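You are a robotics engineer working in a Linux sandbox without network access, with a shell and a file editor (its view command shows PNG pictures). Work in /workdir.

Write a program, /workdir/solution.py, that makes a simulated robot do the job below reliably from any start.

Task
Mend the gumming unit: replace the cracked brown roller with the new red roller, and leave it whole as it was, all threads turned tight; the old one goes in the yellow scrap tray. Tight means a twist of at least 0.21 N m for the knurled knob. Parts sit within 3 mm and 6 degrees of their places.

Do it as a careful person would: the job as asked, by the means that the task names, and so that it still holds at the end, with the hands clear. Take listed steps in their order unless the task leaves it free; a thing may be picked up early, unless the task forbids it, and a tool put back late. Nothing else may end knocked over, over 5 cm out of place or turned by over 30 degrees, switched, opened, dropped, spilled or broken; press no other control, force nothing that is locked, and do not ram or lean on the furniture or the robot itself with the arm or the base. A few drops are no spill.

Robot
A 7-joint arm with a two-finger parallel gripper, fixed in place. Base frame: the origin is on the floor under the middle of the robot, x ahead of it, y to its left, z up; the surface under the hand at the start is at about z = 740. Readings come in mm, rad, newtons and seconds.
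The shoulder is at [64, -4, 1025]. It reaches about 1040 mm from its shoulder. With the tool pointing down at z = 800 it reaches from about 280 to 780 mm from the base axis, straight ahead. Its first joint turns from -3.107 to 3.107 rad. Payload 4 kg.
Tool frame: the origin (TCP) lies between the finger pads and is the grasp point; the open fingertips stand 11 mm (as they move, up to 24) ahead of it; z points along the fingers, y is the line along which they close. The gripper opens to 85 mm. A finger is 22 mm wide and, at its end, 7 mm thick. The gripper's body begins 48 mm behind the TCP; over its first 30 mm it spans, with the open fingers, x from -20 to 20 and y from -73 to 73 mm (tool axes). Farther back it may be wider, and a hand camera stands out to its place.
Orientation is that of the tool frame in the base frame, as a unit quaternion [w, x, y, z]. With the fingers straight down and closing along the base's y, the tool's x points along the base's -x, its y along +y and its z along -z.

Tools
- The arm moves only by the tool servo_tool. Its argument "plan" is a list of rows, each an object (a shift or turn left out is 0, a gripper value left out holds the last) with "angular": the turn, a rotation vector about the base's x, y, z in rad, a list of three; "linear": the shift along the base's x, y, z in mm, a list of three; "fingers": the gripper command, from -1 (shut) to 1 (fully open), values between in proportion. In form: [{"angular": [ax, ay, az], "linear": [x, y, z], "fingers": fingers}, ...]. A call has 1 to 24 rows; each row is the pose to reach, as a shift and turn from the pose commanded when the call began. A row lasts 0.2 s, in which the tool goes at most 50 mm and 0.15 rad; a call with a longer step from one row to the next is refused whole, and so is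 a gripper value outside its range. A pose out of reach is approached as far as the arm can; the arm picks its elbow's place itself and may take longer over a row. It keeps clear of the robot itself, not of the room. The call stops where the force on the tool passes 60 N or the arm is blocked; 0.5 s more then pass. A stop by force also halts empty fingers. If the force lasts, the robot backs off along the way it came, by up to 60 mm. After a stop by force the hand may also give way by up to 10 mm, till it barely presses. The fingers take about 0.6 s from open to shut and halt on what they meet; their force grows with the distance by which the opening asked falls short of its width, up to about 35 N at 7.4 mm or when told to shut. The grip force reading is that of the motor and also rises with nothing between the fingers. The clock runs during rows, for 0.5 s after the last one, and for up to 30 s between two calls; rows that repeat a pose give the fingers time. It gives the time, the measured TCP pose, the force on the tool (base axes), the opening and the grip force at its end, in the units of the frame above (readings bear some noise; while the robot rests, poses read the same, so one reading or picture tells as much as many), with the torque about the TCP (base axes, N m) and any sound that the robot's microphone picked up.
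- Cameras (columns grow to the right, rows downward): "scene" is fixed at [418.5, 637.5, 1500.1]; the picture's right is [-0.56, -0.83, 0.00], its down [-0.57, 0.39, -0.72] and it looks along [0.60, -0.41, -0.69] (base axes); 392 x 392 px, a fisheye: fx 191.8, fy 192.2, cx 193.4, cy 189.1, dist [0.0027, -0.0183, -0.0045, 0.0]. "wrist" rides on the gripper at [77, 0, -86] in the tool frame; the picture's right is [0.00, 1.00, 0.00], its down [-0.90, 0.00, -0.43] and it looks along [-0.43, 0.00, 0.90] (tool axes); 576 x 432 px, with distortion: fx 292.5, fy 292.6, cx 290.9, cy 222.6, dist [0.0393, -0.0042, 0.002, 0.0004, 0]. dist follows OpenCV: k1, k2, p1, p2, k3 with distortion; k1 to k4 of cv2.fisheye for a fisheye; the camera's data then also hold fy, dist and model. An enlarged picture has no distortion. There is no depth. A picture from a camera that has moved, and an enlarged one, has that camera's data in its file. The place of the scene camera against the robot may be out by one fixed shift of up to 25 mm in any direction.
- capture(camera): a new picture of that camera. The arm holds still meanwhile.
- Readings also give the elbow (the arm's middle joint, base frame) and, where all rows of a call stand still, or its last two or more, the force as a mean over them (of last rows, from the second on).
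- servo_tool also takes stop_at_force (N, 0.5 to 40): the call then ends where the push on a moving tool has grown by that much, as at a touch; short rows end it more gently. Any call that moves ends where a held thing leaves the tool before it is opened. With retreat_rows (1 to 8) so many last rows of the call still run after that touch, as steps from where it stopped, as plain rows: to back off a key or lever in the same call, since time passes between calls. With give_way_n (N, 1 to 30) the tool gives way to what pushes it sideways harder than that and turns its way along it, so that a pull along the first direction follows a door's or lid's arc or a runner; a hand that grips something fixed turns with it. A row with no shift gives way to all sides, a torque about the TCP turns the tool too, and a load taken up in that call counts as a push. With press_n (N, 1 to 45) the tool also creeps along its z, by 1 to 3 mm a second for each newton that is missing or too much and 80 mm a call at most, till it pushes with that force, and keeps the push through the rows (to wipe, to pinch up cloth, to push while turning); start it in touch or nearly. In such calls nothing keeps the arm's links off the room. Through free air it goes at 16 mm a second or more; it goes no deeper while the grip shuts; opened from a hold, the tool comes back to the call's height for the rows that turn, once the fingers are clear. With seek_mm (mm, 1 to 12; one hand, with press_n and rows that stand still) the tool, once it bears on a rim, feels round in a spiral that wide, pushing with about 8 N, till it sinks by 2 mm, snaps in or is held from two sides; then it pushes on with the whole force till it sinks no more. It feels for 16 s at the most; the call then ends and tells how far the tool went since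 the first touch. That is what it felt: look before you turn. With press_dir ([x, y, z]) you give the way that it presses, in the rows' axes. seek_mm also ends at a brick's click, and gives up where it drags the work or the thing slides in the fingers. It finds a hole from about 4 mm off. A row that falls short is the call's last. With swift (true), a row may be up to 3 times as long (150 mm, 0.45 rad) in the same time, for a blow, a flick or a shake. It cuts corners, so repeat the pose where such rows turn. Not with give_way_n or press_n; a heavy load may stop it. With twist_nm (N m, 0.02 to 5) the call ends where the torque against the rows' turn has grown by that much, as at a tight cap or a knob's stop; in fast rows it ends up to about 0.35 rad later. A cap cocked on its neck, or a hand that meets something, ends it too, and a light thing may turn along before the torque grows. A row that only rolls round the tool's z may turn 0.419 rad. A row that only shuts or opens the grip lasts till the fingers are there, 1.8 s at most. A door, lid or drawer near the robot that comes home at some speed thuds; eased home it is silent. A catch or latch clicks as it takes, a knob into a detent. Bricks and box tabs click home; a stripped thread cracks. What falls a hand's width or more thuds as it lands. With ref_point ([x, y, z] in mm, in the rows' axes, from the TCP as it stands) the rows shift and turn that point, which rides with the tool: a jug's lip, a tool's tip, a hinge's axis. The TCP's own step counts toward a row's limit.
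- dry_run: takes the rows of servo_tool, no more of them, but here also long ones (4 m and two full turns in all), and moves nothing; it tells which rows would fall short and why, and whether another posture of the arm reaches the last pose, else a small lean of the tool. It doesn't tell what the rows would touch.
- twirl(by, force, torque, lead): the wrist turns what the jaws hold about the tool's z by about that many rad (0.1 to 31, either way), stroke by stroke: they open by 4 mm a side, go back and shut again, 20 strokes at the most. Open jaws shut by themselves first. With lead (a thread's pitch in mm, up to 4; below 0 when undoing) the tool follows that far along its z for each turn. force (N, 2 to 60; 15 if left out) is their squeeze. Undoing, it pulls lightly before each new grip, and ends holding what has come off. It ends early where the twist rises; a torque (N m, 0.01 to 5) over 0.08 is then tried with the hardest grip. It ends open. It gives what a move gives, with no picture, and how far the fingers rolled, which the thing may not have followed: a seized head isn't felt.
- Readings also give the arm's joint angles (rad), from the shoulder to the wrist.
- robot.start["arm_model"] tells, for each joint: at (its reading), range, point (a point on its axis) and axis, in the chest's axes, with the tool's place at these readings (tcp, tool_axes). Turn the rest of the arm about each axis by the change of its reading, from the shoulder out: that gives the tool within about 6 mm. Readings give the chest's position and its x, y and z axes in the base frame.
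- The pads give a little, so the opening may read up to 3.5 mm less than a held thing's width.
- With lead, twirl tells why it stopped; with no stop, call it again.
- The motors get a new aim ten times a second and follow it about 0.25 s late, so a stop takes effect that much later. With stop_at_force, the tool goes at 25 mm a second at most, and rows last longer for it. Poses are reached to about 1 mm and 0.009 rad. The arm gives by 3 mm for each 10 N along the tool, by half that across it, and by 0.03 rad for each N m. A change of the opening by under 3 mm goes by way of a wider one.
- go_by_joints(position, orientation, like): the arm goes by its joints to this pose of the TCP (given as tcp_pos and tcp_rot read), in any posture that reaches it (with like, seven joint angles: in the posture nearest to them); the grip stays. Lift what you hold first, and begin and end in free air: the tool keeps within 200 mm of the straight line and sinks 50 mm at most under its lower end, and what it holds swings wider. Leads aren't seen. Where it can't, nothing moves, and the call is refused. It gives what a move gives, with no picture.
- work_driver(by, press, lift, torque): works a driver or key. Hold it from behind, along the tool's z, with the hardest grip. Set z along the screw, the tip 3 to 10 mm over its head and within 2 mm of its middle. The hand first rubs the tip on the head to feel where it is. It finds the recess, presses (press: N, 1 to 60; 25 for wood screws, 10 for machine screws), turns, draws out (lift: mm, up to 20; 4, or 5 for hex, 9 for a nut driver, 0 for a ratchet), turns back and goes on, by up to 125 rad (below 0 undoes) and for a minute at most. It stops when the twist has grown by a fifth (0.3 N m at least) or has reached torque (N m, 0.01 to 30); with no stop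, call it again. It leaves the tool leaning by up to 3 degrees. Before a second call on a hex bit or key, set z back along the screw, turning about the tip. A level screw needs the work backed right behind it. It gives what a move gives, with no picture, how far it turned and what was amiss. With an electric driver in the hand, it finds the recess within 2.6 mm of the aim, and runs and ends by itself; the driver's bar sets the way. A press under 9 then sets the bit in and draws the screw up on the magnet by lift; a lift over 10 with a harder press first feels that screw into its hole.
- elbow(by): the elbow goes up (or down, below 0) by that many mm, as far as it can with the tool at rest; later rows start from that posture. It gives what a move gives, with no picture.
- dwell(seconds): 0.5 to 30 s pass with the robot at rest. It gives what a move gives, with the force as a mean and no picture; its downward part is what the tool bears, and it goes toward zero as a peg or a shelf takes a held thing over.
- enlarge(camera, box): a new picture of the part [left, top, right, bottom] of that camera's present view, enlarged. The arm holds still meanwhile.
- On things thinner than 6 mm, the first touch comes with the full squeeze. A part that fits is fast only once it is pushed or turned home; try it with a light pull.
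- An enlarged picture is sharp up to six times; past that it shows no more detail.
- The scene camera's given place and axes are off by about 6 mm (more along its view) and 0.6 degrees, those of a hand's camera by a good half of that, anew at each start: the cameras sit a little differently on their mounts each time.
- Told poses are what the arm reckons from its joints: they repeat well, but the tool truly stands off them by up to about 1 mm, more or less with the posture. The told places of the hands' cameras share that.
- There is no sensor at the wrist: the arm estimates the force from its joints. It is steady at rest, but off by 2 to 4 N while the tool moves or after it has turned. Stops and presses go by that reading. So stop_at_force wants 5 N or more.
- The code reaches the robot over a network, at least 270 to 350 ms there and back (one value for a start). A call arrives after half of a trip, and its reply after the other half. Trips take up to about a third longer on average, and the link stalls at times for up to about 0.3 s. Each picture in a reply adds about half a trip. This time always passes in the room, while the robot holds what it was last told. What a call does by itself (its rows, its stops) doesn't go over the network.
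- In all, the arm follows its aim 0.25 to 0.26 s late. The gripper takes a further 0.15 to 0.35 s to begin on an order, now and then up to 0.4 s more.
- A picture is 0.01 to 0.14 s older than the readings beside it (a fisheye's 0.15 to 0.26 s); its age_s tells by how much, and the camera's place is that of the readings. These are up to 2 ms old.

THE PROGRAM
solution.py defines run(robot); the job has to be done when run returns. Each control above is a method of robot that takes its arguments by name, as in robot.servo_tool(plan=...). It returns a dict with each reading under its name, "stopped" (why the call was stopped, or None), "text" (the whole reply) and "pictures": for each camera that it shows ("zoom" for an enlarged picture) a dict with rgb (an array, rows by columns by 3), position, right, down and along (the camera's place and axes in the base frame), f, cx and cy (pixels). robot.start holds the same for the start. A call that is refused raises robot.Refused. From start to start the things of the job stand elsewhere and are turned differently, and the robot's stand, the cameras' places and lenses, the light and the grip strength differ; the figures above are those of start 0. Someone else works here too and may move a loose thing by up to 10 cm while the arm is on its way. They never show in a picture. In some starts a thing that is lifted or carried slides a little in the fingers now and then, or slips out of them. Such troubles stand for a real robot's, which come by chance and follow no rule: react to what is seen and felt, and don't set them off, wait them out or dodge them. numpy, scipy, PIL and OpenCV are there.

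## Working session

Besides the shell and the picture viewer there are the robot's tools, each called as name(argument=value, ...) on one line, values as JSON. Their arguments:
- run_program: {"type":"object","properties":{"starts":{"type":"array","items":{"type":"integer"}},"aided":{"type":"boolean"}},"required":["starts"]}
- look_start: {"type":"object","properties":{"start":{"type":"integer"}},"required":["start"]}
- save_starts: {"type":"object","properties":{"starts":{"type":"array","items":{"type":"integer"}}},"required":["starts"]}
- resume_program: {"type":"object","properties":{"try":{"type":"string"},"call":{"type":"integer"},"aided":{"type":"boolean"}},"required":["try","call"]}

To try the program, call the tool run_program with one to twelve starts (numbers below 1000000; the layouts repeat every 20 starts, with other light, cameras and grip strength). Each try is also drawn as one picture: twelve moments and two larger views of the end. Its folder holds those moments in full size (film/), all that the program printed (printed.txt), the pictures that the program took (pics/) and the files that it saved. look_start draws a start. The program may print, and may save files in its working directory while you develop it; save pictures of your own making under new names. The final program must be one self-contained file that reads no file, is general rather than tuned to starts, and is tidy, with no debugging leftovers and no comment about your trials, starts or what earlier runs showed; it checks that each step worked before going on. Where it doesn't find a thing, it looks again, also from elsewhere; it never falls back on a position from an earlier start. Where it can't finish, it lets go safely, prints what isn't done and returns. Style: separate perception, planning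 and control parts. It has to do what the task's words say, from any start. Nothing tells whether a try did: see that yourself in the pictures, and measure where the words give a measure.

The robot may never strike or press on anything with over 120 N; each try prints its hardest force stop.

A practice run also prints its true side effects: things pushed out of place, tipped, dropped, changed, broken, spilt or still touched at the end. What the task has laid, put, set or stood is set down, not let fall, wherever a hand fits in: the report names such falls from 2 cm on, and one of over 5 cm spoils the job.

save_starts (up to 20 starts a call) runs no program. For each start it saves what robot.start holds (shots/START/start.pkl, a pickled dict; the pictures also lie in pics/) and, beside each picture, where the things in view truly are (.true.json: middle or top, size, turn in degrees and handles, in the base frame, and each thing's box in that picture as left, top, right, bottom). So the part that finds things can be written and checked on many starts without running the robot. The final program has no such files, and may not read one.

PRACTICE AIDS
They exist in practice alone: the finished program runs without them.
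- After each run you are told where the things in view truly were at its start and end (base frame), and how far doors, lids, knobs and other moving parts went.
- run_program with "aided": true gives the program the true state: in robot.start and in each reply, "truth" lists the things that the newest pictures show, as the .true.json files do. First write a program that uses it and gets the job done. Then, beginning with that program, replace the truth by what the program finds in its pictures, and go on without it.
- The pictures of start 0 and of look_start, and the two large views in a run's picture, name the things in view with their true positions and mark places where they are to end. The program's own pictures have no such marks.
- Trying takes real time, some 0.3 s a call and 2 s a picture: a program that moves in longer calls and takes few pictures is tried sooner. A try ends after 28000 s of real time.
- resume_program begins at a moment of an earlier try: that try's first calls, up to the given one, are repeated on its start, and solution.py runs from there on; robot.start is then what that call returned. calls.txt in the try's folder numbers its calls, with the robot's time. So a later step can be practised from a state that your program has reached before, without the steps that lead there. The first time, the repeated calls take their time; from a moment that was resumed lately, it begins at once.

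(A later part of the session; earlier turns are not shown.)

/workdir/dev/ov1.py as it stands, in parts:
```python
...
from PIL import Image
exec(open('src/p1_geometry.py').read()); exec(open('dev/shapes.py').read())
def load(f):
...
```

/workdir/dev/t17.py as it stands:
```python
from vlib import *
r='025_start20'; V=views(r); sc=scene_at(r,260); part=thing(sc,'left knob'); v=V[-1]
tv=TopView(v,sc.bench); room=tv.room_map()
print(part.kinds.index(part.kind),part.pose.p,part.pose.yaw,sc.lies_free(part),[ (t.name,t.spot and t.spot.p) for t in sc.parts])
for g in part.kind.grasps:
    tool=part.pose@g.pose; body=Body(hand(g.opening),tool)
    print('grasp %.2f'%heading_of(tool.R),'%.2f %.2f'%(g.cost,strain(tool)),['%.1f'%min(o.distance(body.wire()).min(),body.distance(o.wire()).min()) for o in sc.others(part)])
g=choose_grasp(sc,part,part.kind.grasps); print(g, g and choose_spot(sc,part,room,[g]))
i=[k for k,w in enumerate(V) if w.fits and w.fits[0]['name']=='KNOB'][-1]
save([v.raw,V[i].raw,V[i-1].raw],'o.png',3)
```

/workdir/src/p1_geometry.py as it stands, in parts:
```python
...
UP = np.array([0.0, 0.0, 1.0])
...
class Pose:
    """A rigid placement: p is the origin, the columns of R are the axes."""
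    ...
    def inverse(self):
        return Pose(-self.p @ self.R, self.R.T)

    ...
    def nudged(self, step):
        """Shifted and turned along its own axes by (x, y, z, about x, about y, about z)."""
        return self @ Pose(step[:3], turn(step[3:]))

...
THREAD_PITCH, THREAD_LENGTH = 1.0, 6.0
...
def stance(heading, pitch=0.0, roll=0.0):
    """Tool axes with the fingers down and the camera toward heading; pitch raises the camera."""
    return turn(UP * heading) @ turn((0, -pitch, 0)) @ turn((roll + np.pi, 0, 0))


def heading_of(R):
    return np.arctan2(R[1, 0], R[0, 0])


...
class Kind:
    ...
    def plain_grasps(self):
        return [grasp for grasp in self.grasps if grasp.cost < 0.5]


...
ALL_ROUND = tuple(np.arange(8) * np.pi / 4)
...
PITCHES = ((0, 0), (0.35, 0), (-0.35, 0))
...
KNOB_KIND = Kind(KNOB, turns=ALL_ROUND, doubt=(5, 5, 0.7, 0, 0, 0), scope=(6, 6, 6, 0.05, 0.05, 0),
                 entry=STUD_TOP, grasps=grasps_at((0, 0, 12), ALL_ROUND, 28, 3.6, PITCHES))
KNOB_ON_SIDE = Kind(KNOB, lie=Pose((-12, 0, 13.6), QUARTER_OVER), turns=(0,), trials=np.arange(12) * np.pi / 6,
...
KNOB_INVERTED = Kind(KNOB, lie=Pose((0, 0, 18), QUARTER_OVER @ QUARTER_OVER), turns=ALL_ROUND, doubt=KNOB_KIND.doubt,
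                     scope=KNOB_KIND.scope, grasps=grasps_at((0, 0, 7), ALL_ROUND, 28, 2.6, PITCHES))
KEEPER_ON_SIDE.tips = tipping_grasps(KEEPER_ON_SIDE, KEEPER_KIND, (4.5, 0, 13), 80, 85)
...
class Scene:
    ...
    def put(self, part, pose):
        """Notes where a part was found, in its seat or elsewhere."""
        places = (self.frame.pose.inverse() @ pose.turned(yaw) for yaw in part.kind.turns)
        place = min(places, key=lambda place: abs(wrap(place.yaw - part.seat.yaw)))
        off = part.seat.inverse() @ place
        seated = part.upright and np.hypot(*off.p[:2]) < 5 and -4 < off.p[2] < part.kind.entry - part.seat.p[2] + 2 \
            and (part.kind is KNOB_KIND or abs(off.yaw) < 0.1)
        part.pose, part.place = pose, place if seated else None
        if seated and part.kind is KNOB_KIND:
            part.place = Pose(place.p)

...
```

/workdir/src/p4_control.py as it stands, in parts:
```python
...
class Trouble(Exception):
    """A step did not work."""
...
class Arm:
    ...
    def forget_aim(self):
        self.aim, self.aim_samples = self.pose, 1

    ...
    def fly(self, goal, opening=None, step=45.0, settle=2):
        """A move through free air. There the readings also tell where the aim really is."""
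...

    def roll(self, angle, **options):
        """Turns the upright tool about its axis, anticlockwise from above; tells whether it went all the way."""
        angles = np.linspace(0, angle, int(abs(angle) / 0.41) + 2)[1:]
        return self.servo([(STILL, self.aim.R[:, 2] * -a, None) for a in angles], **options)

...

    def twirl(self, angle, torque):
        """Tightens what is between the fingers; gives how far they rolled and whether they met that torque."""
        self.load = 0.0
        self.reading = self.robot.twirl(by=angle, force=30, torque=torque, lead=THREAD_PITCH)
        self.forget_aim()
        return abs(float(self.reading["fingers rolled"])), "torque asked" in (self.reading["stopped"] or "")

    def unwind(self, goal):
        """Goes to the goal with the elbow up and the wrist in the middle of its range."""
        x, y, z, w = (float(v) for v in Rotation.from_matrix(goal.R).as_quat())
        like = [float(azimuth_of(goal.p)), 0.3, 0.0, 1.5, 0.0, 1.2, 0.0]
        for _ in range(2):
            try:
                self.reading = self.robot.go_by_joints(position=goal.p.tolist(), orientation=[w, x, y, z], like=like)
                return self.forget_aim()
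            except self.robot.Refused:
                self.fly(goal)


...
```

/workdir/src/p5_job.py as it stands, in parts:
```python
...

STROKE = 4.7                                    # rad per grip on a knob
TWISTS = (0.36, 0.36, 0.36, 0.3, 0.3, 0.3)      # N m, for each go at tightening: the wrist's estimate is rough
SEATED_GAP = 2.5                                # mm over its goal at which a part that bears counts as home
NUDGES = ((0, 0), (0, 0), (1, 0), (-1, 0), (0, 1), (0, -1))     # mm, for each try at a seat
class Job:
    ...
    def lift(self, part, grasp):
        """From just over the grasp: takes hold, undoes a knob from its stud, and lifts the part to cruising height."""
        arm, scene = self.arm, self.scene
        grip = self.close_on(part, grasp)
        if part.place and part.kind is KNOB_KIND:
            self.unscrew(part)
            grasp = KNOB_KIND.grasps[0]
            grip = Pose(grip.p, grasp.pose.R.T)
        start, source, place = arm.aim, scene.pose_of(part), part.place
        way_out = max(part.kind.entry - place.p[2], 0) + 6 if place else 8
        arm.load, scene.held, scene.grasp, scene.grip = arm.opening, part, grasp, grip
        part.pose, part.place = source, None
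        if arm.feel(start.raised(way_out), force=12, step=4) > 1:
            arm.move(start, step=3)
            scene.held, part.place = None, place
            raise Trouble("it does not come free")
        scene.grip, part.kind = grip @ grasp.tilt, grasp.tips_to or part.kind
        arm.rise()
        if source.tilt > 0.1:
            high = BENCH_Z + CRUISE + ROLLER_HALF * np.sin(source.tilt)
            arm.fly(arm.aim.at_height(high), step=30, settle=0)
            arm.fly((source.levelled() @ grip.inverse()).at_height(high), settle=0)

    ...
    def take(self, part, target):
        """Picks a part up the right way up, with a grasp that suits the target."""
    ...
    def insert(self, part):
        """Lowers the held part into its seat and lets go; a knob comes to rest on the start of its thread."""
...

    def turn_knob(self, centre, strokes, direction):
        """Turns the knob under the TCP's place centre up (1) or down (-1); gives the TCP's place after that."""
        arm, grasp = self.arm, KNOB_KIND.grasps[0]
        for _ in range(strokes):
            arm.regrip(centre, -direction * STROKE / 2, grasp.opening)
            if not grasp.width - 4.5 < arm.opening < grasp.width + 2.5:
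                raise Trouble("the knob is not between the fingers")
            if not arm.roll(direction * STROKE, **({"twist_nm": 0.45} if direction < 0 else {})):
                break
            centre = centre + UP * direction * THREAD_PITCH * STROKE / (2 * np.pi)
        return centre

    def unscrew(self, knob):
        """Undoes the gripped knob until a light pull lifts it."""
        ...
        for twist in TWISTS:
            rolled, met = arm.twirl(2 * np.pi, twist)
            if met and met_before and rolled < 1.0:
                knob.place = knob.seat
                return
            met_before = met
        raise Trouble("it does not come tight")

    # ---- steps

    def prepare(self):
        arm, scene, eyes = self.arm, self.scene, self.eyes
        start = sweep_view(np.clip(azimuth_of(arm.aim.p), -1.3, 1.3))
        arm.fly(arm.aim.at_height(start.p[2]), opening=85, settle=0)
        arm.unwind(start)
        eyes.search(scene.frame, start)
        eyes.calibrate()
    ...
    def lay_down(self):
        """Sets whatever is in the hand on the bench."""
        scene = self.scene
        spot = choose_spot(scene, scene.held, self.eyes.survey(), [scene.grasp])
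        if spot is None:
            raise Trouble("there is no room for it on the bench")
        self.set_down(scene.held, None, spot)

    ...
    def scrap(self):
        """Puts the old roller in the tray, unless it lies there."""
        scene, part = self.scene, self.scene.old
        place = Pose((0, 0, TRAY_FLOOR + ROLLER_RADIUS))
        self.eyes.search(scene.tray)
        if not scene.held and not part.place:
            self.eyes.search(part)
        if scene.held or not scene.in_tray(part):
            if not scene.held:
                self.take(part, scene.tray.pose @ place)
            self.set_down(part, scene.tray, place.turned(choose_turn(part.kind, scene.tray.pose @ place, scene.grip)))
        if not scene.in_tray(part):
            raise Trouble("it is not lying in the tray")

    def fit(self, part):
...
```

```bash
cd /workdir && grep -l "come off its thread" -r runs/*/printed.txt runs/*/log.txt runs/*/calls.txt 2>/dev/null | head; for f in $(grep -l "come off its thread" -r runs/*/printed.txt runs/*/log.txt 2>/dev/null | head -2); do echo == $f; grep -n -i -B3 -A12 "twirl\|rolled" $f | cut -c1-330 | head -120; done
```

```text
runs/006_start4/printed.txt
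== runs/006_start4/printed.txt
19-[0, 0, 5] [-0.3  0.   0.5] [ 4. -0. -6.]
20-[0, 0, -5] [ 0.1 -0.1 -0.5] [ 4.  2. -6.]
21-down t 31.9 p [553.0, 14.7, 865.4] q [-0.002, 1.0, 0.001, -0.001] F [-3.1, -4.0, 2.6] M [0.99, -0.32, -0.04] w 44.0 g 0.1 stop None j [0.024, 0.621, 0.0, 1.607, -0.005, 0.915, -0.019]
22:twirl t 109.8 p [552.9, 15.3, 869.8] q [0.003, -0.256, 0.967, -0.004] F [0.0, 0.2, 0.5] M [-0.3, 0.05, 0.07] w 41.7 g 0.0 stop None j [-0.525, 0.855, -1.011, 1.587, 0.787, 1.145, 2.99]
23:     >> ['mean force: [-0.03, 0.18, 0.45]', 'fingers rolled: -16.232', 'strokes: 6']
24-    T knurled knob [553.0, 15.0, 852.0] 119.0 0
25-    T knurled knob [553.0, -195.0, 849.0] -90.0 0
26:twirl t 181.3 p [553.0, 15.3, 871.4] q [0.008, -0.255, 0.967, 0.005] F [1.4, -0.1, -0.5] M [0.1, 0.13, 0.01] w 41.7 g 0.2 stop None j [-0.548, 0.86, -1.03, 1.592, 0.785, 1.138, 2.991]
27:     >> ['mean force: [1.43, -0.18, -0.52]', 'fingers rolled: -12.566', 'strokes: 5']
28-    T knurled knob [553.0, 15.0, 854.0] 120.0 0
29-    T knurled knob [553.0, -195.0, 849.0] -90.0 0
30:twirl t 234.2 p [553.2, 15.1, 878.1] q [0.004, -0.255, 0.967, 0.007] F [1.2, 0.7, -0.3] M [-0.19, 0.27, 0.02] w 28.1 g 40.4 stop it has come off its thread and is still held j [-0.569, 0.888, -1.098, 1.573, 0.819, 1.196, 2.974]
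31:     >> ['fingers rolled: -9.425', 'strokes: 4', 'stopped: it has come off its thread and is still held']
32-    T knurled knob [553.0, 15.0, 860.0] -60.0 0
33-    T knurled knob [553.0, -195.0, 849.0] -90.0 0
34-lift t 236.8 p [552.9, 15.2, 908.1] q [0.004, -0.255, 0.967, 0.007] F [-0.1, 1.5, -1.7] M [-0.42, 0.04, 0.1] w 28.1 g 39.5 stop None j [-0.579, 0.85, -1.127, 1.532, 0.778, 1.257, 3.002]
35-    T knurled knob [553.0, 16.0, 890.0] -60.0 0
36-    T knurled knob [553.0, -195.0, 849.0] -90.0 0
37-    T roller frame [580.0, -90.0, 796.0] -90.0 0
```

```bash
cd /workdir && grep -n -A22 "SCREW_HOME" runs/021_start10/log.txt | cut -c1-260 | head -70
```

```text
697:1039.0 SCREW_HOME right knob
698-1040.1   > servo 1 [-0.  -0.1 -0.6] [ 0.01  0.01 -0.  ]  -> [602.3, -144.6, 872.4] F [-0.2, 0.6, 2.5] Mz -0.02 w 42.0 j3/7 -0.712 -0.922 
699-1045.6   > servo 13 [0. 0. 0.] [0.   0.   3.27]  -> [602.2, -144.6, 873.5] F [0.9, 0.5, 3.0] Mz -0.14 w 26.7 j3/7 -1.34 2.058 
700-1050.2   > servo 12 [0. 0. 0.] [-0.  -0.  -4.7] {'twist_nm': 0.45} -> [602.1, -145.1, 872.4] F [-1.0, -3.5, -0.5] Mz 0.1 w 26.7 j3/7 1.176 -1.335 
701-1055.9   > servo 14 [ 0.   0.  -0.7] [0.   0.   3.68]  -> [602.2, -144.8, 872.0] F [-0.5, 0.5, -0.1] Mz -0.03 w 26.7 j3/7 -1.384 1.021 
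702-1061.3   > servo 12 [0. 0. 0.] [-0.  -0.  -4.7] {'twist_nm': 0.45} -> [602.6, -145.2, 871.8] F [1.4, 0.7, 1.6] Mz -0.01 w 26.7 j3/7 1.145 -2.36 
703-1069.0   > servo 17 [ 0.   0.  -0.7] [0.   0.   4.71]  -> [602.4, -144.8, 873.1] F [-0.9, -1.1, 0.0] Mz 0.06 w 28.0 j3/7 -1.08 1.159 
704-1073.7   > servo 12 [0. 0. 0.] [-0.  -0.  -4.7] {'twist_nm': 0.45} -> [602.4, -144.8, 872.7] F [1.3, 1.8, 4.9] Mz -0.13 w 28.0 j3/7 1.105 -2.37 
705-1080.4   > servo 17 [ 0.   0.  -0.7] [0.   0.   4.72]  -> [602.4, -144.6, 871.3] F [-1.5, 0.2, 3.4] Mz -0.04 w 26.7 j3/7 -1.199 1.126 
706-1085.0   > servo 12 [0. 0. 0.] [-0.  -0.  -4.7] {'twist_nm': 0.45} -> [602.4, -144.9, 870.6] F [0.9, 2.4, 0.4] Mz 0.09 w 26.7 j3/7 1.243 -2.288 
707-1091.9   > servo 17 [ 0.   0.  -0.7] [0.   0.   4.64]  -> [602.2, -144.9, 869.8] F [-1.4, 0.2, 1.1] Mz 0.0 w 27.6 j3/7 -1.133 1.087 
708-1097.3   > servo 12 [0. 0. 0.] [-0.  -0.  -4.7] {'twist_nm': 0.45} -> [602.7, -145.0, 869.3] F [3.7, -0.7, 0.2] Mz 0.06 w 27.6 j3/7 1.279 -2.334 
709-1104.8   > servo 17 [ 0.   0.  -0.7] [0.   0.   4.68]  -> [602.2, -145.0, 871.0] F [1.1, -0.2, 2.6] Mz -0.09 w 27.6 j3/7 -1.016 1.127 
710-1109.4   > servo 12 [0. 0. 0.] [-0.  -0.  -4.7] {'twist_nm': 0.45} -> [602.5, -145.2, 870.5] F [0.8, 2.6, 1.0] Mz 0.16 w 27.6 j3/7 1.307 -2.342 
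711-1116.0   > servo 17 [ 0.   0.  -0.7] [0.   0.   4.69]  -> [602.0, -145.1, 869.0] F [-1.0, 0.5, -1.6] Mz 0.1 w 27.6 j3/7 -1.105 1.075 
712-1120.8   > servo 12 [0. 0. 0.] [-0.  -0.  -4.7] {'twist_nm': 0.45} -> [602.8, -145.1, 868.4] F [5.5, 1.5, 1.5] Mz 0.09 w 27.6 j3/7 1.192 -2.393 
713-1122.7   > servo 2 [0. 0. 0.] [0. 0. 0.]  -> [602.5, -144.8, 869.3] F [4.0, 0.6, 0.8] Mz -0.02 w 42.4 j3/7 1.192 -2.396 
714-1125.1   > servo 6 [0. 0. 0.] [0.  0.  2.4]  -> [602.3, -145.2, 869.7] F [1.8, -1.5, -0.2] Mz 0.06 w 42.4 j3/7 -0.571 -0.953 
715-1126.2   > servo 1 [ 0.   0.  -0.7] [0. 0. 0.]  -> [601.8, -144.9, 868.4] F [1.3, -1.4, 0.4] Mz 0.13 w 42.4 j3/7 -0.567 -0.956 
716-1156.7   > twirl 0 [] []  -> [601.8, -145.7, 867.0] F [1.9, 0.0, 1.5] Mz 0.06 w 40.5 j3/7 0.091 -1.73 ['fingers rolled: 5.079', 'strokes: 4', 'stopped: the twist at the wrist rose to the torque asked for']
717-1169.0   > twirl 0 [] []  -> [601.6, -146.0, 866.9] F [1.4, 0.4, 0.3] Mz 0.04 w 40.5 j3/7 0.103 -1.738 ['fingers rolled: 0.017', 'strokes: 2', 'stopped: the twist at the wrist rose to the torque asked for']
718-1170.3   > servo 2 [ 0.  0. 20.] [0. 0. 0.]  -> [601.1, -146.1, 887.1] F [1.1, -0.6, 0.1] Mz 0.06 w 40.5 j3/7 0.108 -1.74 
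719-1170.3 CHECK_SEATED right knob
--
750:1203.7 SCREW_HOME left knob
751-1204.8   > servo 1 [ 0.1 -0.1  1.1] [ 0.    0.01 -0.  ]  -> [603.1, 65.0, 874.0] F [1.0, -0.1, 0.3] Mz -0.05 w 42.4 j3/7 -0.405 -0.347 
752-1209.8   > servo 12 [0. 0. 0.] [0.  0.  2.7]  -> [602.7, 65.1, 874.0] F [4.1, 1.4, 1.5] Mz -0.05 w 27.2 j3/7 -1.377 1.84 
753-1214.3   > servo 12 [0. 0. 0.] [-0.  -0.  -4.7] {'twist_nm': 0.45} -> [602.6, 65.3, 873.3] F [-4.5, -3.2, 0.0] Mz 0.03 w 26.7 j3/7 1.218 -1.459 
754-1220.5   > servo 15 [ 0.   0.  -0.7] [0.   0.   3.81]  -> [602.4, 64.6, 873.4] F [-3.6, -1.5, 1.0] Mz 0.14 w 26.7 j3/7 -1.105 1.066 
755-1225.1   > servo 12 [0. 0. 0.] [-0.  -0.  -4.7] {'twist_nm': 0.45} -> [602.9, 65.0, 872.9] F [-1.9, 0.5, -0.5] Mz -0.18 w 26.7 j3/7 1.216 -2.349 
756-1232.4   > servo 17 [ 0.   0.  -0.7] [0.  0.  4.7]  -> [602.4, 64.9, 872.5] F [-3.0, 0.0, 0.5] Mz -0.2 w 28.0 j3/7 -1.075 1.08 
757-1237.0   > servo 12 [0. 0. 0.] [-0.  -0.  -4.7] {'twist_nm': 0.45} -> [602.8, 65.0, 872.0] F [1.0, 1.4, -0.3] Mz -0.07 w 28.0 j3/7 1.299 -2.316 
758-1243.8   > servo 17 [ 0.   0.  -0.7] [0.   0.   4.67]  -> [602.3, 65.1, 871.7] F [-0.4, -0.9, -0.9] Mz 0.07 w 27.2 j3/7 -1.159 1.005 
759-1248.3   > servo 12 [0. 0. 0.] [-0.  -0.  -4.7] {'twist_nm': 0.45} -> [602.4, 65.2, 870.8] F [1.1, -1.1, 1.1] Mz -0.01 w 26.7 j3/7 1.218 -2.382 
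760-1255.1   > servo 17 [ 0.   0.  -0.7] [0.   0.   4.73]  -> [602.2, 65.1, 870.9] F [-1.8, -0.1, 1.5] Mz 0.0 w 28.0 j3/7 -1.082 1.075 
761-1259.7   > servo 12 [0. 0. 0.] [-0.  -0.  -4.7] {'twist_nm': 0.45} -> [602.6, 65.2, 870.3] F [0.7, -0.8, 0.2] Mz 0.06 w 28.0 j3/7 1.292 -2.318 
762-1267.2   > servo 17 [ 0.   0.  -0.7] [0.   0.   4.67]  -> [602.4, 64.8, 871.6] F [-3.4, -0.7, 2.4] Mz -0.06 w 27.2 j3/7 -1.166 1.005 
763-1271.7   > servo 12 [0. 0. 0.] [-0.  -0.  -4.7] {'twist_nm': 0.45} -> [602.8, 65.1, 871.2] F [-1.4, 0.0, 0.3] Mz 0.1 w 26.7 j3/7 1.21 -2.389 
764-1278.5   > servo 17 [ 0.   0.  -0.7] [0.   0.   4.74]  -> [602.4, 64.9, 870.1] F [-3.7, -1.8, -0.8] Mz 0.14 w 28.0 j3/7 -1.087 1.075 
765-1283.1   > servo 12 [0. 0. 0.] [-0.  -0.  -4.7] {'twist_nm': 0.45} -> [602.8, 65.1, 869.6] F [1.0, 1.3, 0.5] Mz -0.07 w 28.0 j3/7 1.283 -2.318 
766-1284.8   > servo 2 [0. 0. 0.] [0. 0. 0.]  -> [602.8, 65.1, 869.7] F [3.4, 3.1, 0.6] Mz -0.02 w 41.6 j3/7 1.279 -2.311 
767-1287.5   > servo 6 [0. 0. 0.] [0.   0.   2.31]  -> [602.9, 64.5, 869.6] F [-0.5, 0.0, 1.1] Mz -0.09 w 41.6 j3/7 -0.468 -0.962 
768-1288.6   > servo 1 [ 0.   0.  -0.7] [ 0.  0. -0.]  -> [602.9, 64.9, 869.7] F [-0.5, 0.2, 1.8] Mz -0.11 w 41.6 j3/7 -0.466 -0.963 
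769-1319.3   > twirl 0 [] []  -> [602.4, 65.5, 869.3] F [1.2, 1.5, 0.2] Mz -0.11 w 40.5 j3/7 0.131 -1.731 ['fingers rolled: 5.079', 'strokes: 4', 'stopped: the twist at the wrist rose to the torque asked for']
770-1331.6   > twirl 0 [] []  -> [602.1, 64.7, 869.1] F [1.8, 0.8, 1.2] Mz -0.04 w 42.0 j3/7 0.152 -1.772 ['fingers rolled: 0.017', 'strokes: 2', 'stopped: the twist at the wrist rose to the torque asked for']
771-1332.9   > servo 2 [ 0.  0. 20.] [0. 0. 0.]  -> [601.8, 64.8, 889.4] F [0.3, 0.3, -1.9] Mz -0.11 w 42.0 j3/7 0.157 -1.773 
772-1332.9 CHECK_SEATED left knob
```

```bash
cd /workdir && cut -c1-330 runs/006_start4/printed.txt | sed -n 1,120p; grep -n "twirl" runs/006_start4/solution.py; grep -l "twirl" runs/*/printed.txt
```

```text
j t 8.1 p [500.2, -0.5, 1049.7] q [-0.002, 1.0, -0.003, 0.0] F [-3.1, -4.3, 1.0] M [1.13, -0.23, -0.15] w 85.2 g 0.0 stop None j [-0.003, 0.321, 0.003, 1.457, -0.005, 1.363, 0.005]
arr [-0.1  0.1 -0.1] [ 4.  2. -4.]
zero [-0.2 -0.1  0.3] [ 4. -0. -6.]
zero [-0.2 -0.1  0.2] [ 4. -0. -6.]
[0.2, 0, 0] [-0.4 -0.1  0.2] [ 4. -0. -6.]
[0.2, 0, 0] [-0.6 -0.1  0.2] [ 4. -0. -6.]
[0.2, 0, 0] [0.3 0.3 0. ] [ 4. -0. -6.]
[0.2, 0, 0] [0.1 0.3 0. ] [ 4. -0. -6.]
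[-0.8, 0, 0] [-0.  -0.2  0.3] [ 4. -0. -6.]
[0, 0.5, 0] [-0.  -0.7  0.3] [ 4. -0. -6.]
[0, 0.5, 0] [-0.3 -0.1  0.2] [ 4. -0. -6.]
[0, -1, 0] [-0.1 -0.3  0.4] [ 4. -0. -6.]
[0, 0, 5] [-0.5 -0.1  0.2] [ 4. -0. -6.]
[0, 0, -5] [0.1 0.  0.4] [ 4. -0. -6.]
[0, 0, 5] [-0.2  0.   0.3] [ 4. -0. -6.]
[0, 0, -5] [ 0.2 -0.1  0. ] [ 4. -0. -6.]
[0, 0, 5] [-0.2  0.   0.2] [ 4. -0. -6.]
[0, 0, -5] [ 0.1 -0.1  0. ] [ 4. -0. -6.]
[0, 0, 5] [-0.3  0.   0.5] [ 4. -0. -6.]
[0, 0, -5] [ 0.1 -0.1 -0.5] [ 4.  2. -6.]
down t 31.9 p [553.0, 14.7, 865.4] q [-0.002, 1.0, 0.001, -0.001] F [-3.1, -4.0, 2.6] M [0.99, -0.32, -0.04] w 44.0 g 0.1 stop None j [0.024, 0.621, 0.0, 1.607, -0.005, 0.915, -0.019]
twirl t 109.8 p [552.9, 15.3, 869.8] q [0.003, -0.256, 0.967, -0.004] F [0.0, 0.2, 0.5] M [-0.3, 0.05, 0.07] w 41.7 g 0.0 stop None j [-0.525, 0.855, -1.011, 1.587, 0.787, 1.145, 2.99]
     >> ['mean force: [-0.03, 0.18, 0.45]', 'fingers rolled: -16.232', 'strokes: 6']
    T knurled knob [553.0, 15.0, 852.0] 119.0 0
    T knurled knob [553.0, -195.0, 849.0] -90.0 0
twirl t 181.3 p [553.0, 15.3, 871.4] q [0.008, -0.255, 0.967, 0.005] F [1.4, -0.1, -0.5] M [0.1, 0.13, 0.01] w 41.7 g 0.2 stop None j [-0.548, 0.86, -1.03, 1.592, 0.785, 1.138, 2.991]
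     >> ['mean force: [1.43, -0.18, -0.52]', 'fingers rolled: -12.566', 'strokes: 5']
    T knurled knob [553.0, 15.0, 854.0] 120.0 0
    T knurled knob [553.0, -195.0, 849.0] -90.0 0
twirl t 234.2 p [553.2, 15.1, 878.1] q [0.004, -0.255, 0.967, 0.007] F [1.2, 0.7, -0.3] M [-0.19, 0.27, 0.02] w 28.1 g 40.4 stop it has come off its thread and is still held j [-0.569, 0.888, -1.098, 1.573, 0.819, 1.196, 2.974]
     >> ['fingers rolled: -9.425', 'strokes: 4', 'stopped: it has come off its thread and is still held']
    T knurled knob [553.0, 15.0, 860.0] -60.0 0
    T knurled knob [553.0, -195.0, 849.0] -90.0 0
lift t 236.8 p [552.9, 15.2, 908.1] q [0.004, -0.255, 0.967, 0.007] F [-0.1, 1.5, -1.7] M [-0.42, 0.04, 0.1] w 28.1 g 39.5 stop None j [-0.579, 0.85, -1.127, 1.532, 0.778, 1.257, 3.002]
    T knurled knob [553.0, 16.0, 890.0] -60.0 0
    T knurled knob [553.0, -195.0, 849.0] -90.0 0
    T roller frame [580.0, -90.0, 796.0] -90.0 0
82:    a.last=robot.twirl(by=-31,force=30,lead=-1.0); a.show('twirl')
84:    a.last=robot.twirl(by=-31,force=30,lead=-1.0); a.show('twirl')
87:        a.last=robot.twirl(by=-31,force=30,lead=-1.0); a.show('twirl')
runs/005_start4/printed.txt
runs/006_start4/printed.txt
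runs/014_start4/printed.txt
runs/015_start4/printed.txt
```

```bash
cd /workdir && for r in 005 014 015; do echo == $r; grep -n "twirl" runs/${r}_start4/solution.py | cut -c1-200; grep -A3 "twirl" runs/${r}_start4/printed.txt | cut -c1-300 | head -60; done
```

```text
== 005
81:        a.last=robot.twirl(by=-6.28,force=30,lead=-1.0); a.show('twirl')
twirl t 57.0 p [553.2, 15.5, 867.2] q [0.003, 0.007, 1.0, 0.003] F [0.4, 0.7, 0.5] M [-0.01, 0.13, 0.06] w 41.7 g 0.0 stop None j [-0.461, 0.784, -0.84, 1.592, 0.642, 1.054, 2.571]
     >> ['mean force: [0.25, 0.51, 0.62]', 'fingers rolled: -6.283', 'strokes: 3']
    T knurled knob [553.0, 15.0, 850.0] -91.0 0
    T knurled knob [553.0, -195.0, 849.0] -90.0 0
--
twirl t 95.2 p [553.0, 15.4, 868.1] q [-0.002, 0.01, 1.0, 0.003] F [0.1, -0.2, -0.4] M [-0.04, 0.05, 0.06] w 41.7 g 0.0 stop None j [-0.466, 0.794, -0.857, 1.581, 0.653, 1.077, 2.559]
     >> ['mean force: [0.15, -0.01, -0.44]', 'fingers rolled: -6.283', 'strokes: 3']
    T knurled knob [553.0, 15.0, 851.0] -91.0 0
    T knurled knob [553.0, -195.0, 849.0] -90.0 0
--
twirl t 133.7 p [553.0, 15.7, 869.6] q [-0.004, 0.009, 1.0, -0.003] F [0.3, -0.7, -0.4] M [0.08, 0.05, -0.08] w 41.7 g 0.0 stop None j [-0.459, 0.796, -0.86, 1.573, 0.66, 1.094, 2.552]
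     >> ['mean force: [0.25, -0.78, -0.48]', 'fingers rolled: -6.283', 'strokes: 3']
    T knurled knob [553.0, 15.0, 852.0] -91.0 0
    T knurled knob [553.0, -195.0, 849.0] -90.0 0
--
twirl t 172.0 p [554.2, 15.4, 870.9] q [0.0, 0.012, 1.0, -0.006] F [0.2, -0.9, 0.1] M [0.09, 0.04, 0.02] w 41.7 g 0.1 stop None j [-0.442, 0.778, -0.829, 1.576, 0.641, 1.079, 2.559]
     >> ['mean force: [0.37, -0.71, 0.13]', 'fingers rolled: -6.283', 'strokes: 3']
    T knurled knob [553.0, 15.0, 853.0] -91.0 0
    T knurled knob [553.0, -195.0, 849.0] -90.0 0
--
twirl t 210.6 p [553.3, 15.6, 872.0] q [0.003, 0.012, 1.0, -0.001] F [-0.6, -0.3, 0.6] M [0.1, -0.09, 0.14] w 41.7 g 0.1 stop None j [-0.459, 0.778, -0.845, 1.587, 0.646, 1.07, 2.555]
     >> ['mean force: [-0.66, -0.26, 0.39]', 'fingers rolled: -6.283', 'strokes: 3']
    T knurled knob [553.0, 15.0, 854.0] -91.0 0
    T knurled knob [553.0, -195.0, 849.0] -90.0 0
--
twirl t 249.1 p [553.4, 15.3, 873.2] q [0.005, 0.014, 1.0, 0.004] F [-0.1, 0.2, 1.1] M [-0.11, 0.04, 0.06] w 41.7 g 0.0 stop None j [-0.475, 0.78, -0.86, 1.59, 0.646, 1.066, 2.555]
     >> ['mean force: [-0.19, 0.24, 1.12]', 'fingers rolled: -6.283', 'strokes: 3']
    T knurled knob [553.0, 15.0, 855.0] -91.0 0
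    T knurled knob [553.0, -195.0, 849.0] -90.0 0
== 014
98:    a.last=robot.twirl(by=2,force=30,torque=0.3,lead=1); a.show('twirl');  a.truth('knob','frame')
twirl t 617.5 p [552.9, 15.4, 866.1] F [1.1, 3.2, -0.6] M [-0.52, 0.04, 0.1] w 40.5 g 0.1 stop  j7 -2.505
     >> ['fingers rolled: 2.007', 'strokes: 2']
    T knurled knob [553.0, 15.0, 851.0] -137.0 0
    T knurled knob [439.0, 130.0, 749.0] 94.0 0
== 015
82:        a.last=robot.twirl(by=14,force=30,torque=0.3,lead=1); a.show('twirl');  a.truth('knob','frame')
twirl t 672.9 p [552.7, 15.2, 863.7] F [-1.0, 1.0, -0.7] M [-0.17, -0.2, 0.16] w 40.5 g 0.0 stop the twist at the wrist rose to the torque asked for j7 -1.578
     >> ['fingers rolled: 9.25', 'strokes: 5', 'stopped: the twist at the wrist rose to the torque asked for']
    T knurled knob [552.0, 15.0, 849.0] 48.0 0
    T knurled knob [439.0, 130.0, 749.0] 94.0 0
```

```bash
cd /workdir && cp -r src dev/src_v3 && python3 - <<'E'
import re
def sub(f,a,b):
    s=open(f).read(); assert s.count(a)==1,(f,a,s.count(a)); open(f,'w').write(s.replace(a,b))
def cut(f,a,b,new=''):
    s=open(f).read(); i=s.index(a); j=s.index(b,i); open(f,'w').write(s[:i]+new+s[j:])
c='src/p4_control.py'; j='src/p5_job.py'; g='src/p1_geometry.py'; p='src/p2_perception.py'; pl='src/p3_planning.py'
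cut(c,'    def roll(self, angle','    def unwind(','''    def twirl(self, angle, torque):
        """Turns what is between the fingers along its thread; gives how far they rolled and why they stopped."""
        self.load = 0.0
        self.reading = self.robot.twirl(by=angle, force=30, torque=torque, lead=float(np.sign(angle)) * THREAD_PITCH)
        self.forget_aim()
        return abs(float(self.reading["fingers rolled"])), self.reading["stopped"] or ""

''')
cut(j,'STROKE = ','SEATED_GAP','''TWISTS = (0.36,) * 7 + (0.3,) * 3       # N m, for each go at tightening: the wrist's estimate is rough
UNDOING_TWIST = 0.8
''')
cut(j,'    def turn_knob(','    # ---- steps','''    def unscrew(self):
        """Undoes the knob between the fingers until it comes off in them."""
        for _ in range(6):
            _, reason = self.arm.twirl(-10 * np.pi, UNDOING_TWIST)
            if "still held" in reason:
                return
        raise Trouble("it does not come off its thread")

    def screw_home(self, knob):
        """Runs the knob between the open fingers down its thread, and tightens it until it gives no more."""
        arm = self.arm
        home = self.scene.frame.pose(knob.seat.p + KNOB_KIND.grasps[0].pose.p)
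        height, met_before = min(knob.place.p[2] - knob.seat.p[2], THREAD_LENGTH), False
        for twist in TWISTS:
            arm.fly(Pose(home + UP * max(height, 0), stance(heading_of(arm.aim.R))), settle=0)
            rolled, reason = arm.twirl(4 * np.pi, twist)
            met = "torque asked" in reason
            if met and met_before and rolled < 1.0:
                knob.place = knob.seat
                return
            height, met_before = height - THREAD_PITCH * rolled / (2 * np.pi), met
        raise Trouble("it does not come tight")

''')
sub(j,'self.unscrew(part)','self.unscrew()')
sub(j,'''            if not scene.held:
                self.take(part, scene.frame.pose @ part.seat)
            self.insert(part)''','''            if not scene.held:
                self.take(part, scene.frame.pose @ part.seat)
            if scene.grasp not in part.kind.plain_grasps:
                self.lay_down()
                self.take(part, scene.frame.pose @ part.seat)
            self.insert(part)''')
# round parts
sub(g,'if grasp.cost < 0.5]','if grasp.cost < 0.4]')
sub(g,'ALL_ROUND, 28, 3.6, PITCHES))','ALL_ROUND, 28, 3.6, PITCHES, (0, 7, -7)))')
sub(g,'ALL_ROUND, 28, 2.6, PITCHES))','ALL_ROUND, 28, 2.6, PITCHES, (0, 7, -7)))')
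sub(g,'''        places = (self.frame.pose.inverse()''','''        if part.kind.turns is ALL_ROUND:
            pose = pose.nudged((0, 0, 0, 0, 0, self.frame.pose.yaw - pose.yaw))
        places = (self.frame.pose.inverse()''')
sub(g,''' + 2 \\
            and (part.kind is KNOB_KIND or abs(off.yaw) < 0.1)''',''' + 2 \\
            and abs(off.yaw) < 0.1''')
E
sed -i 's/^SEATED_GAP = 2.5  *#/SEATED_GAP = 2.5                        #/' src/p5_job.py; sed -n 1,14p src/p5_job.py; python3 dev/t17.py; cat dev/vlib.py dev/lib.py
```

```text
# ======================================================================================
# Control: the job, step by step
# ======================================================================================

TWISTS = (0.36,) * 7 + (0.3,) * 3       # N m, for each go at tightening: the wrist's estimate is rough
UNDOING_TWIST = 0.8
SEATED_GAP = 2.5                        # mm over its goal at which a part that bears counts as home
NUDGES = ((0, 0), (0, 0), (1, 0), (-1, 0), (0, 1), (0, -1))     # mm, for each try at a seat


class Job:
    def __init__(self, robot):
0 [539.96 108.74 740.06] 1.0866445212514895 False [('brown roller', None), ('red roller', None), ('blue roller', array([461.79, 109.45, 758.06])), ('left keeper', array([371.74,  99.89, 740.06])), ('right keeper', array([ 350.49, -160.02,  740.06])), ('left knob', array([531.98, 149.11, 740.06])), ('right knob', array([ 480.15, -230.64,  740.06]))]
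grasp 1.09 0.00 0.19 ['0.0', '84.8', '1.6', '135.0', '0.0', '0.0', '195.6', '193.3']
grasp 1.09 0.47 0.18 ['0.0', '81.9', '7.9', '141.5', '0.0', '0.0', '201.8', '200.0']
grasp 1.09 0.47 0.19 ['0.0', '88.0', '0.0', '128.6', '0.0', '0.0', '189.4', '186.6']
grasp 1.09 2.45 0.28 ['0.0', '115.4', '0.0', '112.2', '0.0', '0.0', '164.5', '155.6']
grasp 1.09 2.92 0.28 ['0.0', '109.1', '0.0', '118.6', '0.0', '0.0', '170.0', '160.8']
grasp 1.09 2.92 0.29 ['0.0', '121.8', '0.0', '105.8', '0.0', '0.0', '158.9', '150.4']
grasp 1.09 2.45 0.13 ['0.0', '43.0', '15.6', '141.3', '14.6', '8.1', '217.1', '218.2']
grasp 1.09 2.92 0.12 ['2.3', '40.7', '20.7', '147.8', '21.4', '14.0', '223.3', '224.9']
grasp 1.09 2.92 0.13 ['0.0', '46.0', '9.3', '134.7', '7.6', '2.3', '210.9', '211.5']
grasp 1.87 0.00 0.68 ['0.0', '83.9', '32.8', '104.0', '22.7', '5.2', '201.7', '195.9']
grasp 1.87 0.47 0.67 ['4.7', '80.9', '39.7', '105.9', '25.8', '5.2', '208.4', '202.7']
grasp 1.87 0.47 0.69 ['0.0', '87.4', '26.0', '102.4', '18.9', '5.2', '195.0', '189.1']
grasp 1.87 2.45 0.87 ['0.0', '121.3', '18.5', '96.2', '0.0', '0.0', '158.9', '147.5']
grasp 1.87 2.92 0.86 ['0.0', '114.6', '23.4', '97.7', '0.0', '0.0', '165.2', '153.8']
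grasp 1.87 2.92 0.89 ['0.0', '128.0', '12.0', '94.5', '0.0', '0.0', '152.6', '141.3']
grasp 1.87 2.45 0.50 ['0.0', '41.4', '38.5', '115.5', '48.8', '32.6', '236.8', '230.9']
grasp 1.87 2.92 0.49 ['4.2', '39.6', '45.4', '118.7', '55.4', '38.6', '243.5', '237.7']
grasp 1.87 2.92 0.51 ['0.0', '44.3', '31.6', '112.6', '42.2', '27.1', '230.0', '224.0']
grasp 2.66 0.00 1.48 ['0.0', '81.1', '31.6', '106.9', '22.7', '0.0', '174.4', '169.9']
grasp 2.66 0.47 1.47 ['0.0', '78.4', '38.5', '103.4', '26.0', '5.2', '178.3', '174.2']
grasp 2.66 0.47 1.49 ['0.0', '83.9', '24.8', '109.7', '18.1', '0.0', '170.6', '165.8']
grasp 2.66 2.45 1.64 ['0.0', '94.2', '19.4', '120.9', '0.3', '0.0', '157.6', '151.6']
grasp 2.66 2.92 1.63 ['0.0', '91.4', '25.3', '117.3', '4.0', '0.0', '160.9', '155.0']
grasp 2.66 2.92 1.65 ['0.0', '97.0', '13.2', '124.8', '0.0', '0.0', '154.4', '148.4']
grasp 2.66 2.45 1.27 ['0.0', '68.4', '38.0', '92.9', '49.2', '23.3', '188.9', '187.2']
grasp 2.66 2.92 1.26 ['0.0', '65.7', '44.9', '90.3', '55.8', '29.0', '193.4', '191.9']
grasp 2.66 2.92 1.29 ['0.0', '71.2', '31.3', '96.0', '42.7', '16.5', '184.5', '182.5']
grasp -2.84 0.00 inf ['0.0', '79.6', '4.4', '102.4', '0.0', '0.0', '171.9', '166.2']
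grasp -2.84 0.47 inf ['0.0', '81.3', '10.7', '98.0', '0.0', '0.0', '169.9', '164.7']
grasp -2.84 0.47 inf ['0.0', '78.0', '0.2', '107.1', '0.0', '0.0', '174.0', '168.0']
grasp -2.84 2.45 inf ['0.0', '70.3', '0.0', '146.6', '0.0', '0.0', '179.2', '175.2']
grasp -2.84 2.92 inf ['0.0', '72.0', '0.0', '139.6', '0.0', '0.0', '177.1', '172.8']
grasp -2.84 2.92 inf ['0.0', '68.6', '0.0', '153.4', '0.0', '0.0', '181.3', '177.8']
grasp -2.84 2.45 inf ['0.0', '89.1', '15.4', '59.5', '8.1', '0.0', '164.8', '161.4']
grasp -2.84 2.92 inf ['0.0', '91.4', '20.8', '55.1', '14.5', '0.0', '164.2', '161.3']
grasp -2.84 2.92 inf ['0.0', '87.3', '10.9', '64.3', '1.8', '0.0', '165.7', '161.9']
grasp -2.05 0.00 1.30 ['0.0', '105.0', '1.6', '102.9', '0.0', '0.0', '149.8', '145.6']
grasp -2.05 0.47 1.28 ['0.0', '111.3', '0.0', '98.6', '0.0', '0.0', '144.1', '140.3']
grasp -2.05 0.47 1.31 ['0.0', '98.8', '7.9', '107.5', '0.0', '0.0', '155.6', '151.1']
grasp -2.05 2.45 1.47 ['0.0', '82.5', '15.6', '141.3', '14.6', '8.1', '185.6', '177.8']
grasp -2.05 2.92 1.46 ['0.0', '88.6', '9.3', '134.7', '7.6', '2.3', '179.5', '171.9']
grasp -2.05 2.92 1.48 ['2.3', '76.5', '20.7', '147.8', '21.4', '14.0', '191.6', '183.7']
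grasp -2.05 2.45 1.08 ['0.0', '115.4', '0.0', '62.9', '0.0', '0.0', '119.3', '117.1']
grasp -2.05 2.92 1.06 ['0.0', '121.8', '0.0', '59.1', '0.0', '0.0', '114.5', '112.7']
grasp -2.05 2.92 1.09 ['0.0', '109.1', '0.0', '67.3', '0.0', '0.0', '124.2', '121.7']
grasp -1.27 0.00 0.56 ['0.0', '110.1', '32.8', '104.0', '11.2', '3.2', '147.1', '141.6']
grasp -1.27 0.47 0.55 ['0.0', '116.2', '26.0', '102.4', '11.2', '3.2', '140.3', '134.7']
grasp -1.27 0.47 0.57 ['0.0', '104.0', '39.7', '105.9', '11.2', '3.2', '153.8', '148.4']
grasp -1.27 2.45 0.74 ['0.0', '87.8', '38.5', '115.5', '42.8', '24.5', '187.2', '180.0']
grasp -1.27 2.92 0.73 ['0.0', '92.9', '31.6', '112.6', '40.4', '22.1', '180.5', '173.2']
grasp -1.27 2.92 0.75 ['4.2', '82.1', '45.4', '118.7', '45.2', '26.9', '193.9', '186.9']
grasp -1.27 2.45 0.40 ['0.0', '121.3', '12.4', '96.2', '0.0', '0.0', '108.8', '102.6']
grasp -1.27 2.92 0.40 ['0.0', '128.0', '12.0', '94.5', '0.0', '0.0', '102.1', '95.9']
grasp -1.27 2.92 0.41 ['0.0', '114.6', '12.4', '97.7', '0.0', '0.0', '115.5', '109.4']
grasp -0.48 0.00 0.12 ['0.0', '81.1', '31.6', '106.9', '11.8', '0.0', '174.4', '169.9']
grasp -0.48 0.47 0.12 ['0.0', '83.9', '24.8', '109.7', '11.8', '0.0', '170.6', '165.8']
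grasp -0.48 0.47 0.13 ['0.0', '78.4', '38.5', '103.4', '11.9', '3.2', '178.3', '174.2']
grasp -0.48 2.45 0.20 ['0.0', '68.4', '38.0', '92.9', '41.6', '18.6', '188.9', '187.2']
grasp -0.48 2.92 0.19 ['0.0', '71.2', '31.3', '96.0', '39.2', '16.5', '184.5', '182.5']
grasp -0.48 2.92 0.20 ['0.0', '65.7', '44.9', '90.3', '44.0', '21.0', '193.4', '191.9']
grasp -0.48 2.45 0.08 ['0.0', '94.2', '19.4', '120.9', '0.0', '0.0', '157.6', '151.6']
grasp -0.48 2.92 0.08 ['0.0', '97.0', '13.2', '124.8', '0.0', '0.0', '154.4', '148.4']
grasp -0.48 2.92 0.09 ['0.0', '91.4', '25.3', '117.3', '0.0', '0.0', '160.9', '155.0']
grasp 0.30 0.00 0.00 ['0.0', '79.6', '4.4', '142.0', '0.0', '0.0', '171.9', '166.2']
grasp 0.30 0.47 0.00 ['0.0', '78.0', '0.2', '148.8', '0.0', '0.0', '174.0', '168.0']
grasp 0.30 0.47 0.00 ['0.0', '81.3', '10.7', '135.1', '0.0', '0.0', '169.9', '164.7']
grasp 0.30 2.45 0.00 ['0.0', '89.1', '15.4', '111.4', '8.1', '0.0', '164.8', '161.4']
grasp 0.30 2.92 0.00 ['0.0', '87.3', '10.9', '116.8', '1.8', '0.0', '165.7', '161.9']
grasp 0.30 2.92 0.00 ['0.0', '91.4', '20.8', '106.1', '14.5', '0.0', '164.2', '161.3']
grasp 0.30 2.45 0.00 ['0.0', '70.3', '0.0', '146.6', '0.0', '0.0', '179.2', '175.2']
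grasp 0.30 2.92 0.00 ['0.0', '68.6', '0.0', '153.4', '0.0', '0.0', '181.3', '177.8']
grasp 0.30 2.92 0.00 ['0.0', '72.0', '0.0', '139.6', '0.0', '0.0', '177.1', '172.8']
Grasp(pose=<vlib.Pose object at 0x7f610577e870>, width=28, opening=42, cost=0.4666666666666667, tilt=<vlib.Pose object at 0x7f610577e510>, tips_to=None) <vlib.Pose object at 0x7f61035064b0>
exec(open('/workdir/dev/lib.py').read())
SOL={'FRAME':FRAME,'ROLLER':ROLLER,'KEEPER':KEEPER,'KNOB':KNOB,'TRAY':TRAY}
def rundir(r):
    return sorted(glob.glob(f'/workdir/runs/{r}'))[-1]
def views(r):
    V=pickle.load(open(rundir(r)+'/views.pkl','rb')); out=[]
    for d in V:
        rgb=cv2.imdecode(d['jpg'],1)[...,::-1].copy()
        v=mkview(dict(rgb=rgb,f=d['f'],cx=d['cx'],cy=d['cy']),Pose(*d['cam']),Pose(*d['tool']),d['opening'])
        v.t=d['t']; v.truth=d['truth']; v.fits=[]
        for f in d['fits']:
            B=lambda bs:[Body(SOL[n],Pose(p,R)) for n,p,R in bs]
            v.fits.append(dict(model=B(f['model']),guess=Pose(*f['guess']),spread=f['spread'],screens=B(f['screens']),pose=Pose(*f['pose']),support=f['support'],name=f['model'][0][0]))
        out.append(v)
    return out
def show(v,k=1.5,label='',fits=True):
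    im=cv2.resize(v.raw,None,fx=k,fy=k,interpolation=cv2.INTER_CUBIC)
    if fits:
        for f,c in zip(v.fits,[(255,0,255),(0,255,255),(255,255,0),(0,0,255),(255,128,0)]*9):
            im=overlay(v,placed(f['model'],f['pose']),f['screens'],k=k,col=c,im=im)
    cv2.putText(im,label+' t%.0f '%v.t+' '.join('%s %.2f'%(f['name'][:3],f['support']) for f in v.fits[:6]),(5,18),0,0.55,(255,255,255),2)
    return im
def scene_at(r,t):
    """Scene from the last saved state before time t."""
    S=pickle.load(open(rundir(r)+'/states.pkl','rb')); d=max((d for d in S.values() if d['reading']['time']<=t),key=lambda d:d['reading']['time'])
    sc=Scene(); P=lambda p:p and Pose(*p); T=[sc.frame,sc.tray,*sc.parts]
    for th,(k,*ps) in zip(T,d['things']):
        if r.startswith('023') and th.kinds[0] is KNOB_KIND and k: k+=1
        th.kind=th.kinds[k]; th.place,th.pose,th.spot,th.seat=map(P,ps)
    sc.bench=d['bench']; return sc
def thing(sc,name): return [t for t in (sc.frame,sc.tray,*sc.parts) if t.name==name][0]
def inspections(r):
    import re
    for l in open(rundir(r)+'/log.txt'):
        m=re.match(r'\s*([\d.]+) INSPECTED (\w+) (\w+ \w+) .* true (.*) v(\d+)',l)
        if m: yield float(m[1]),m[2]=='True',m[3],eval(m[4]),int(m[5])
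import pickle,json,glob,time,sys,os
import numpy as np,cv2
from PIL import Image
for f in sorted(glob.glob('/workdir/src/p[0-3]*.py')): exec(compile(open(f).read(),f,'exec'))
np.set_printoptions(precision=2,suppress=True,linewidth=170)
def mkview(pic,cam,tool,op):
    v=View(pic,cam,tool,op); v.raw=np.asarray(pic['rgb']); v.told=cam; return v
def load(s):
    fs=glob.glob(f'/workdir/runs/01[67]_start{s}/views.pkl')
    if not fs: return None
    return {t[0]:mkview(t[1],camera_pose(t[1]),Pose(t[2],t[3]),t[4]) for t in pickle.load(open(fs[0],'rb'))}
def truth(s):
    T={}
    for c in ('scene','wrist'):
        for t in json.load(open(f'/workdir/shots/{s}/pics/000_{c}.true.json'))['things']: T[t['name']]=t
    return T
def unit_truth(s):
    b=truth(s)['blue roller']; return Pose.level([b['centre'][0],b['centre'][1],740],np.radians(b['yaw']+90))
def assembled():
    s=Scene(); return s.model(s.frame)
def overlay(view,bodies,screens=(),k=2,col=(255,0,255),im=None,raw=False):
    if im is None: im=cv2.resize(view.raw,None,fx=k,fy=k,interpolation=cv2.INTER_CUBIC)
    if raw: px=view.project(np.vstack([b.edges(view.camera.p,1.5)[0] for b in bodies]))
    else: px=EdgeSamples(view,bodies,screens,limit=5000).pixels
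    for p in px:
        q=(p+0.5)*k-0.5
        if abs(q).max()<5000: cv2.circle(im,(int(round(q[0]*4)),int(round(q[1]*4))),3,col,-1,cv2.LINE_AA,2)
    return im
def save(ims,name,w=2):
    ims=list(ims); H=max(i.shape[0] for i in ims); W=max(i.shape[1] for i in ims)
    ims=[np.pad(i,((0,H-i.shape[0]),(0,W-i.shape[1]),(0,0))) for i in ims]
    while len(ims)%w: ims.append(np.zeros_like(ims[0]))
    Image.fromarray(np.vstack([np.hstack(ims[i:i+w]) for i in range(0,len(ims),w)])).save(name)
```

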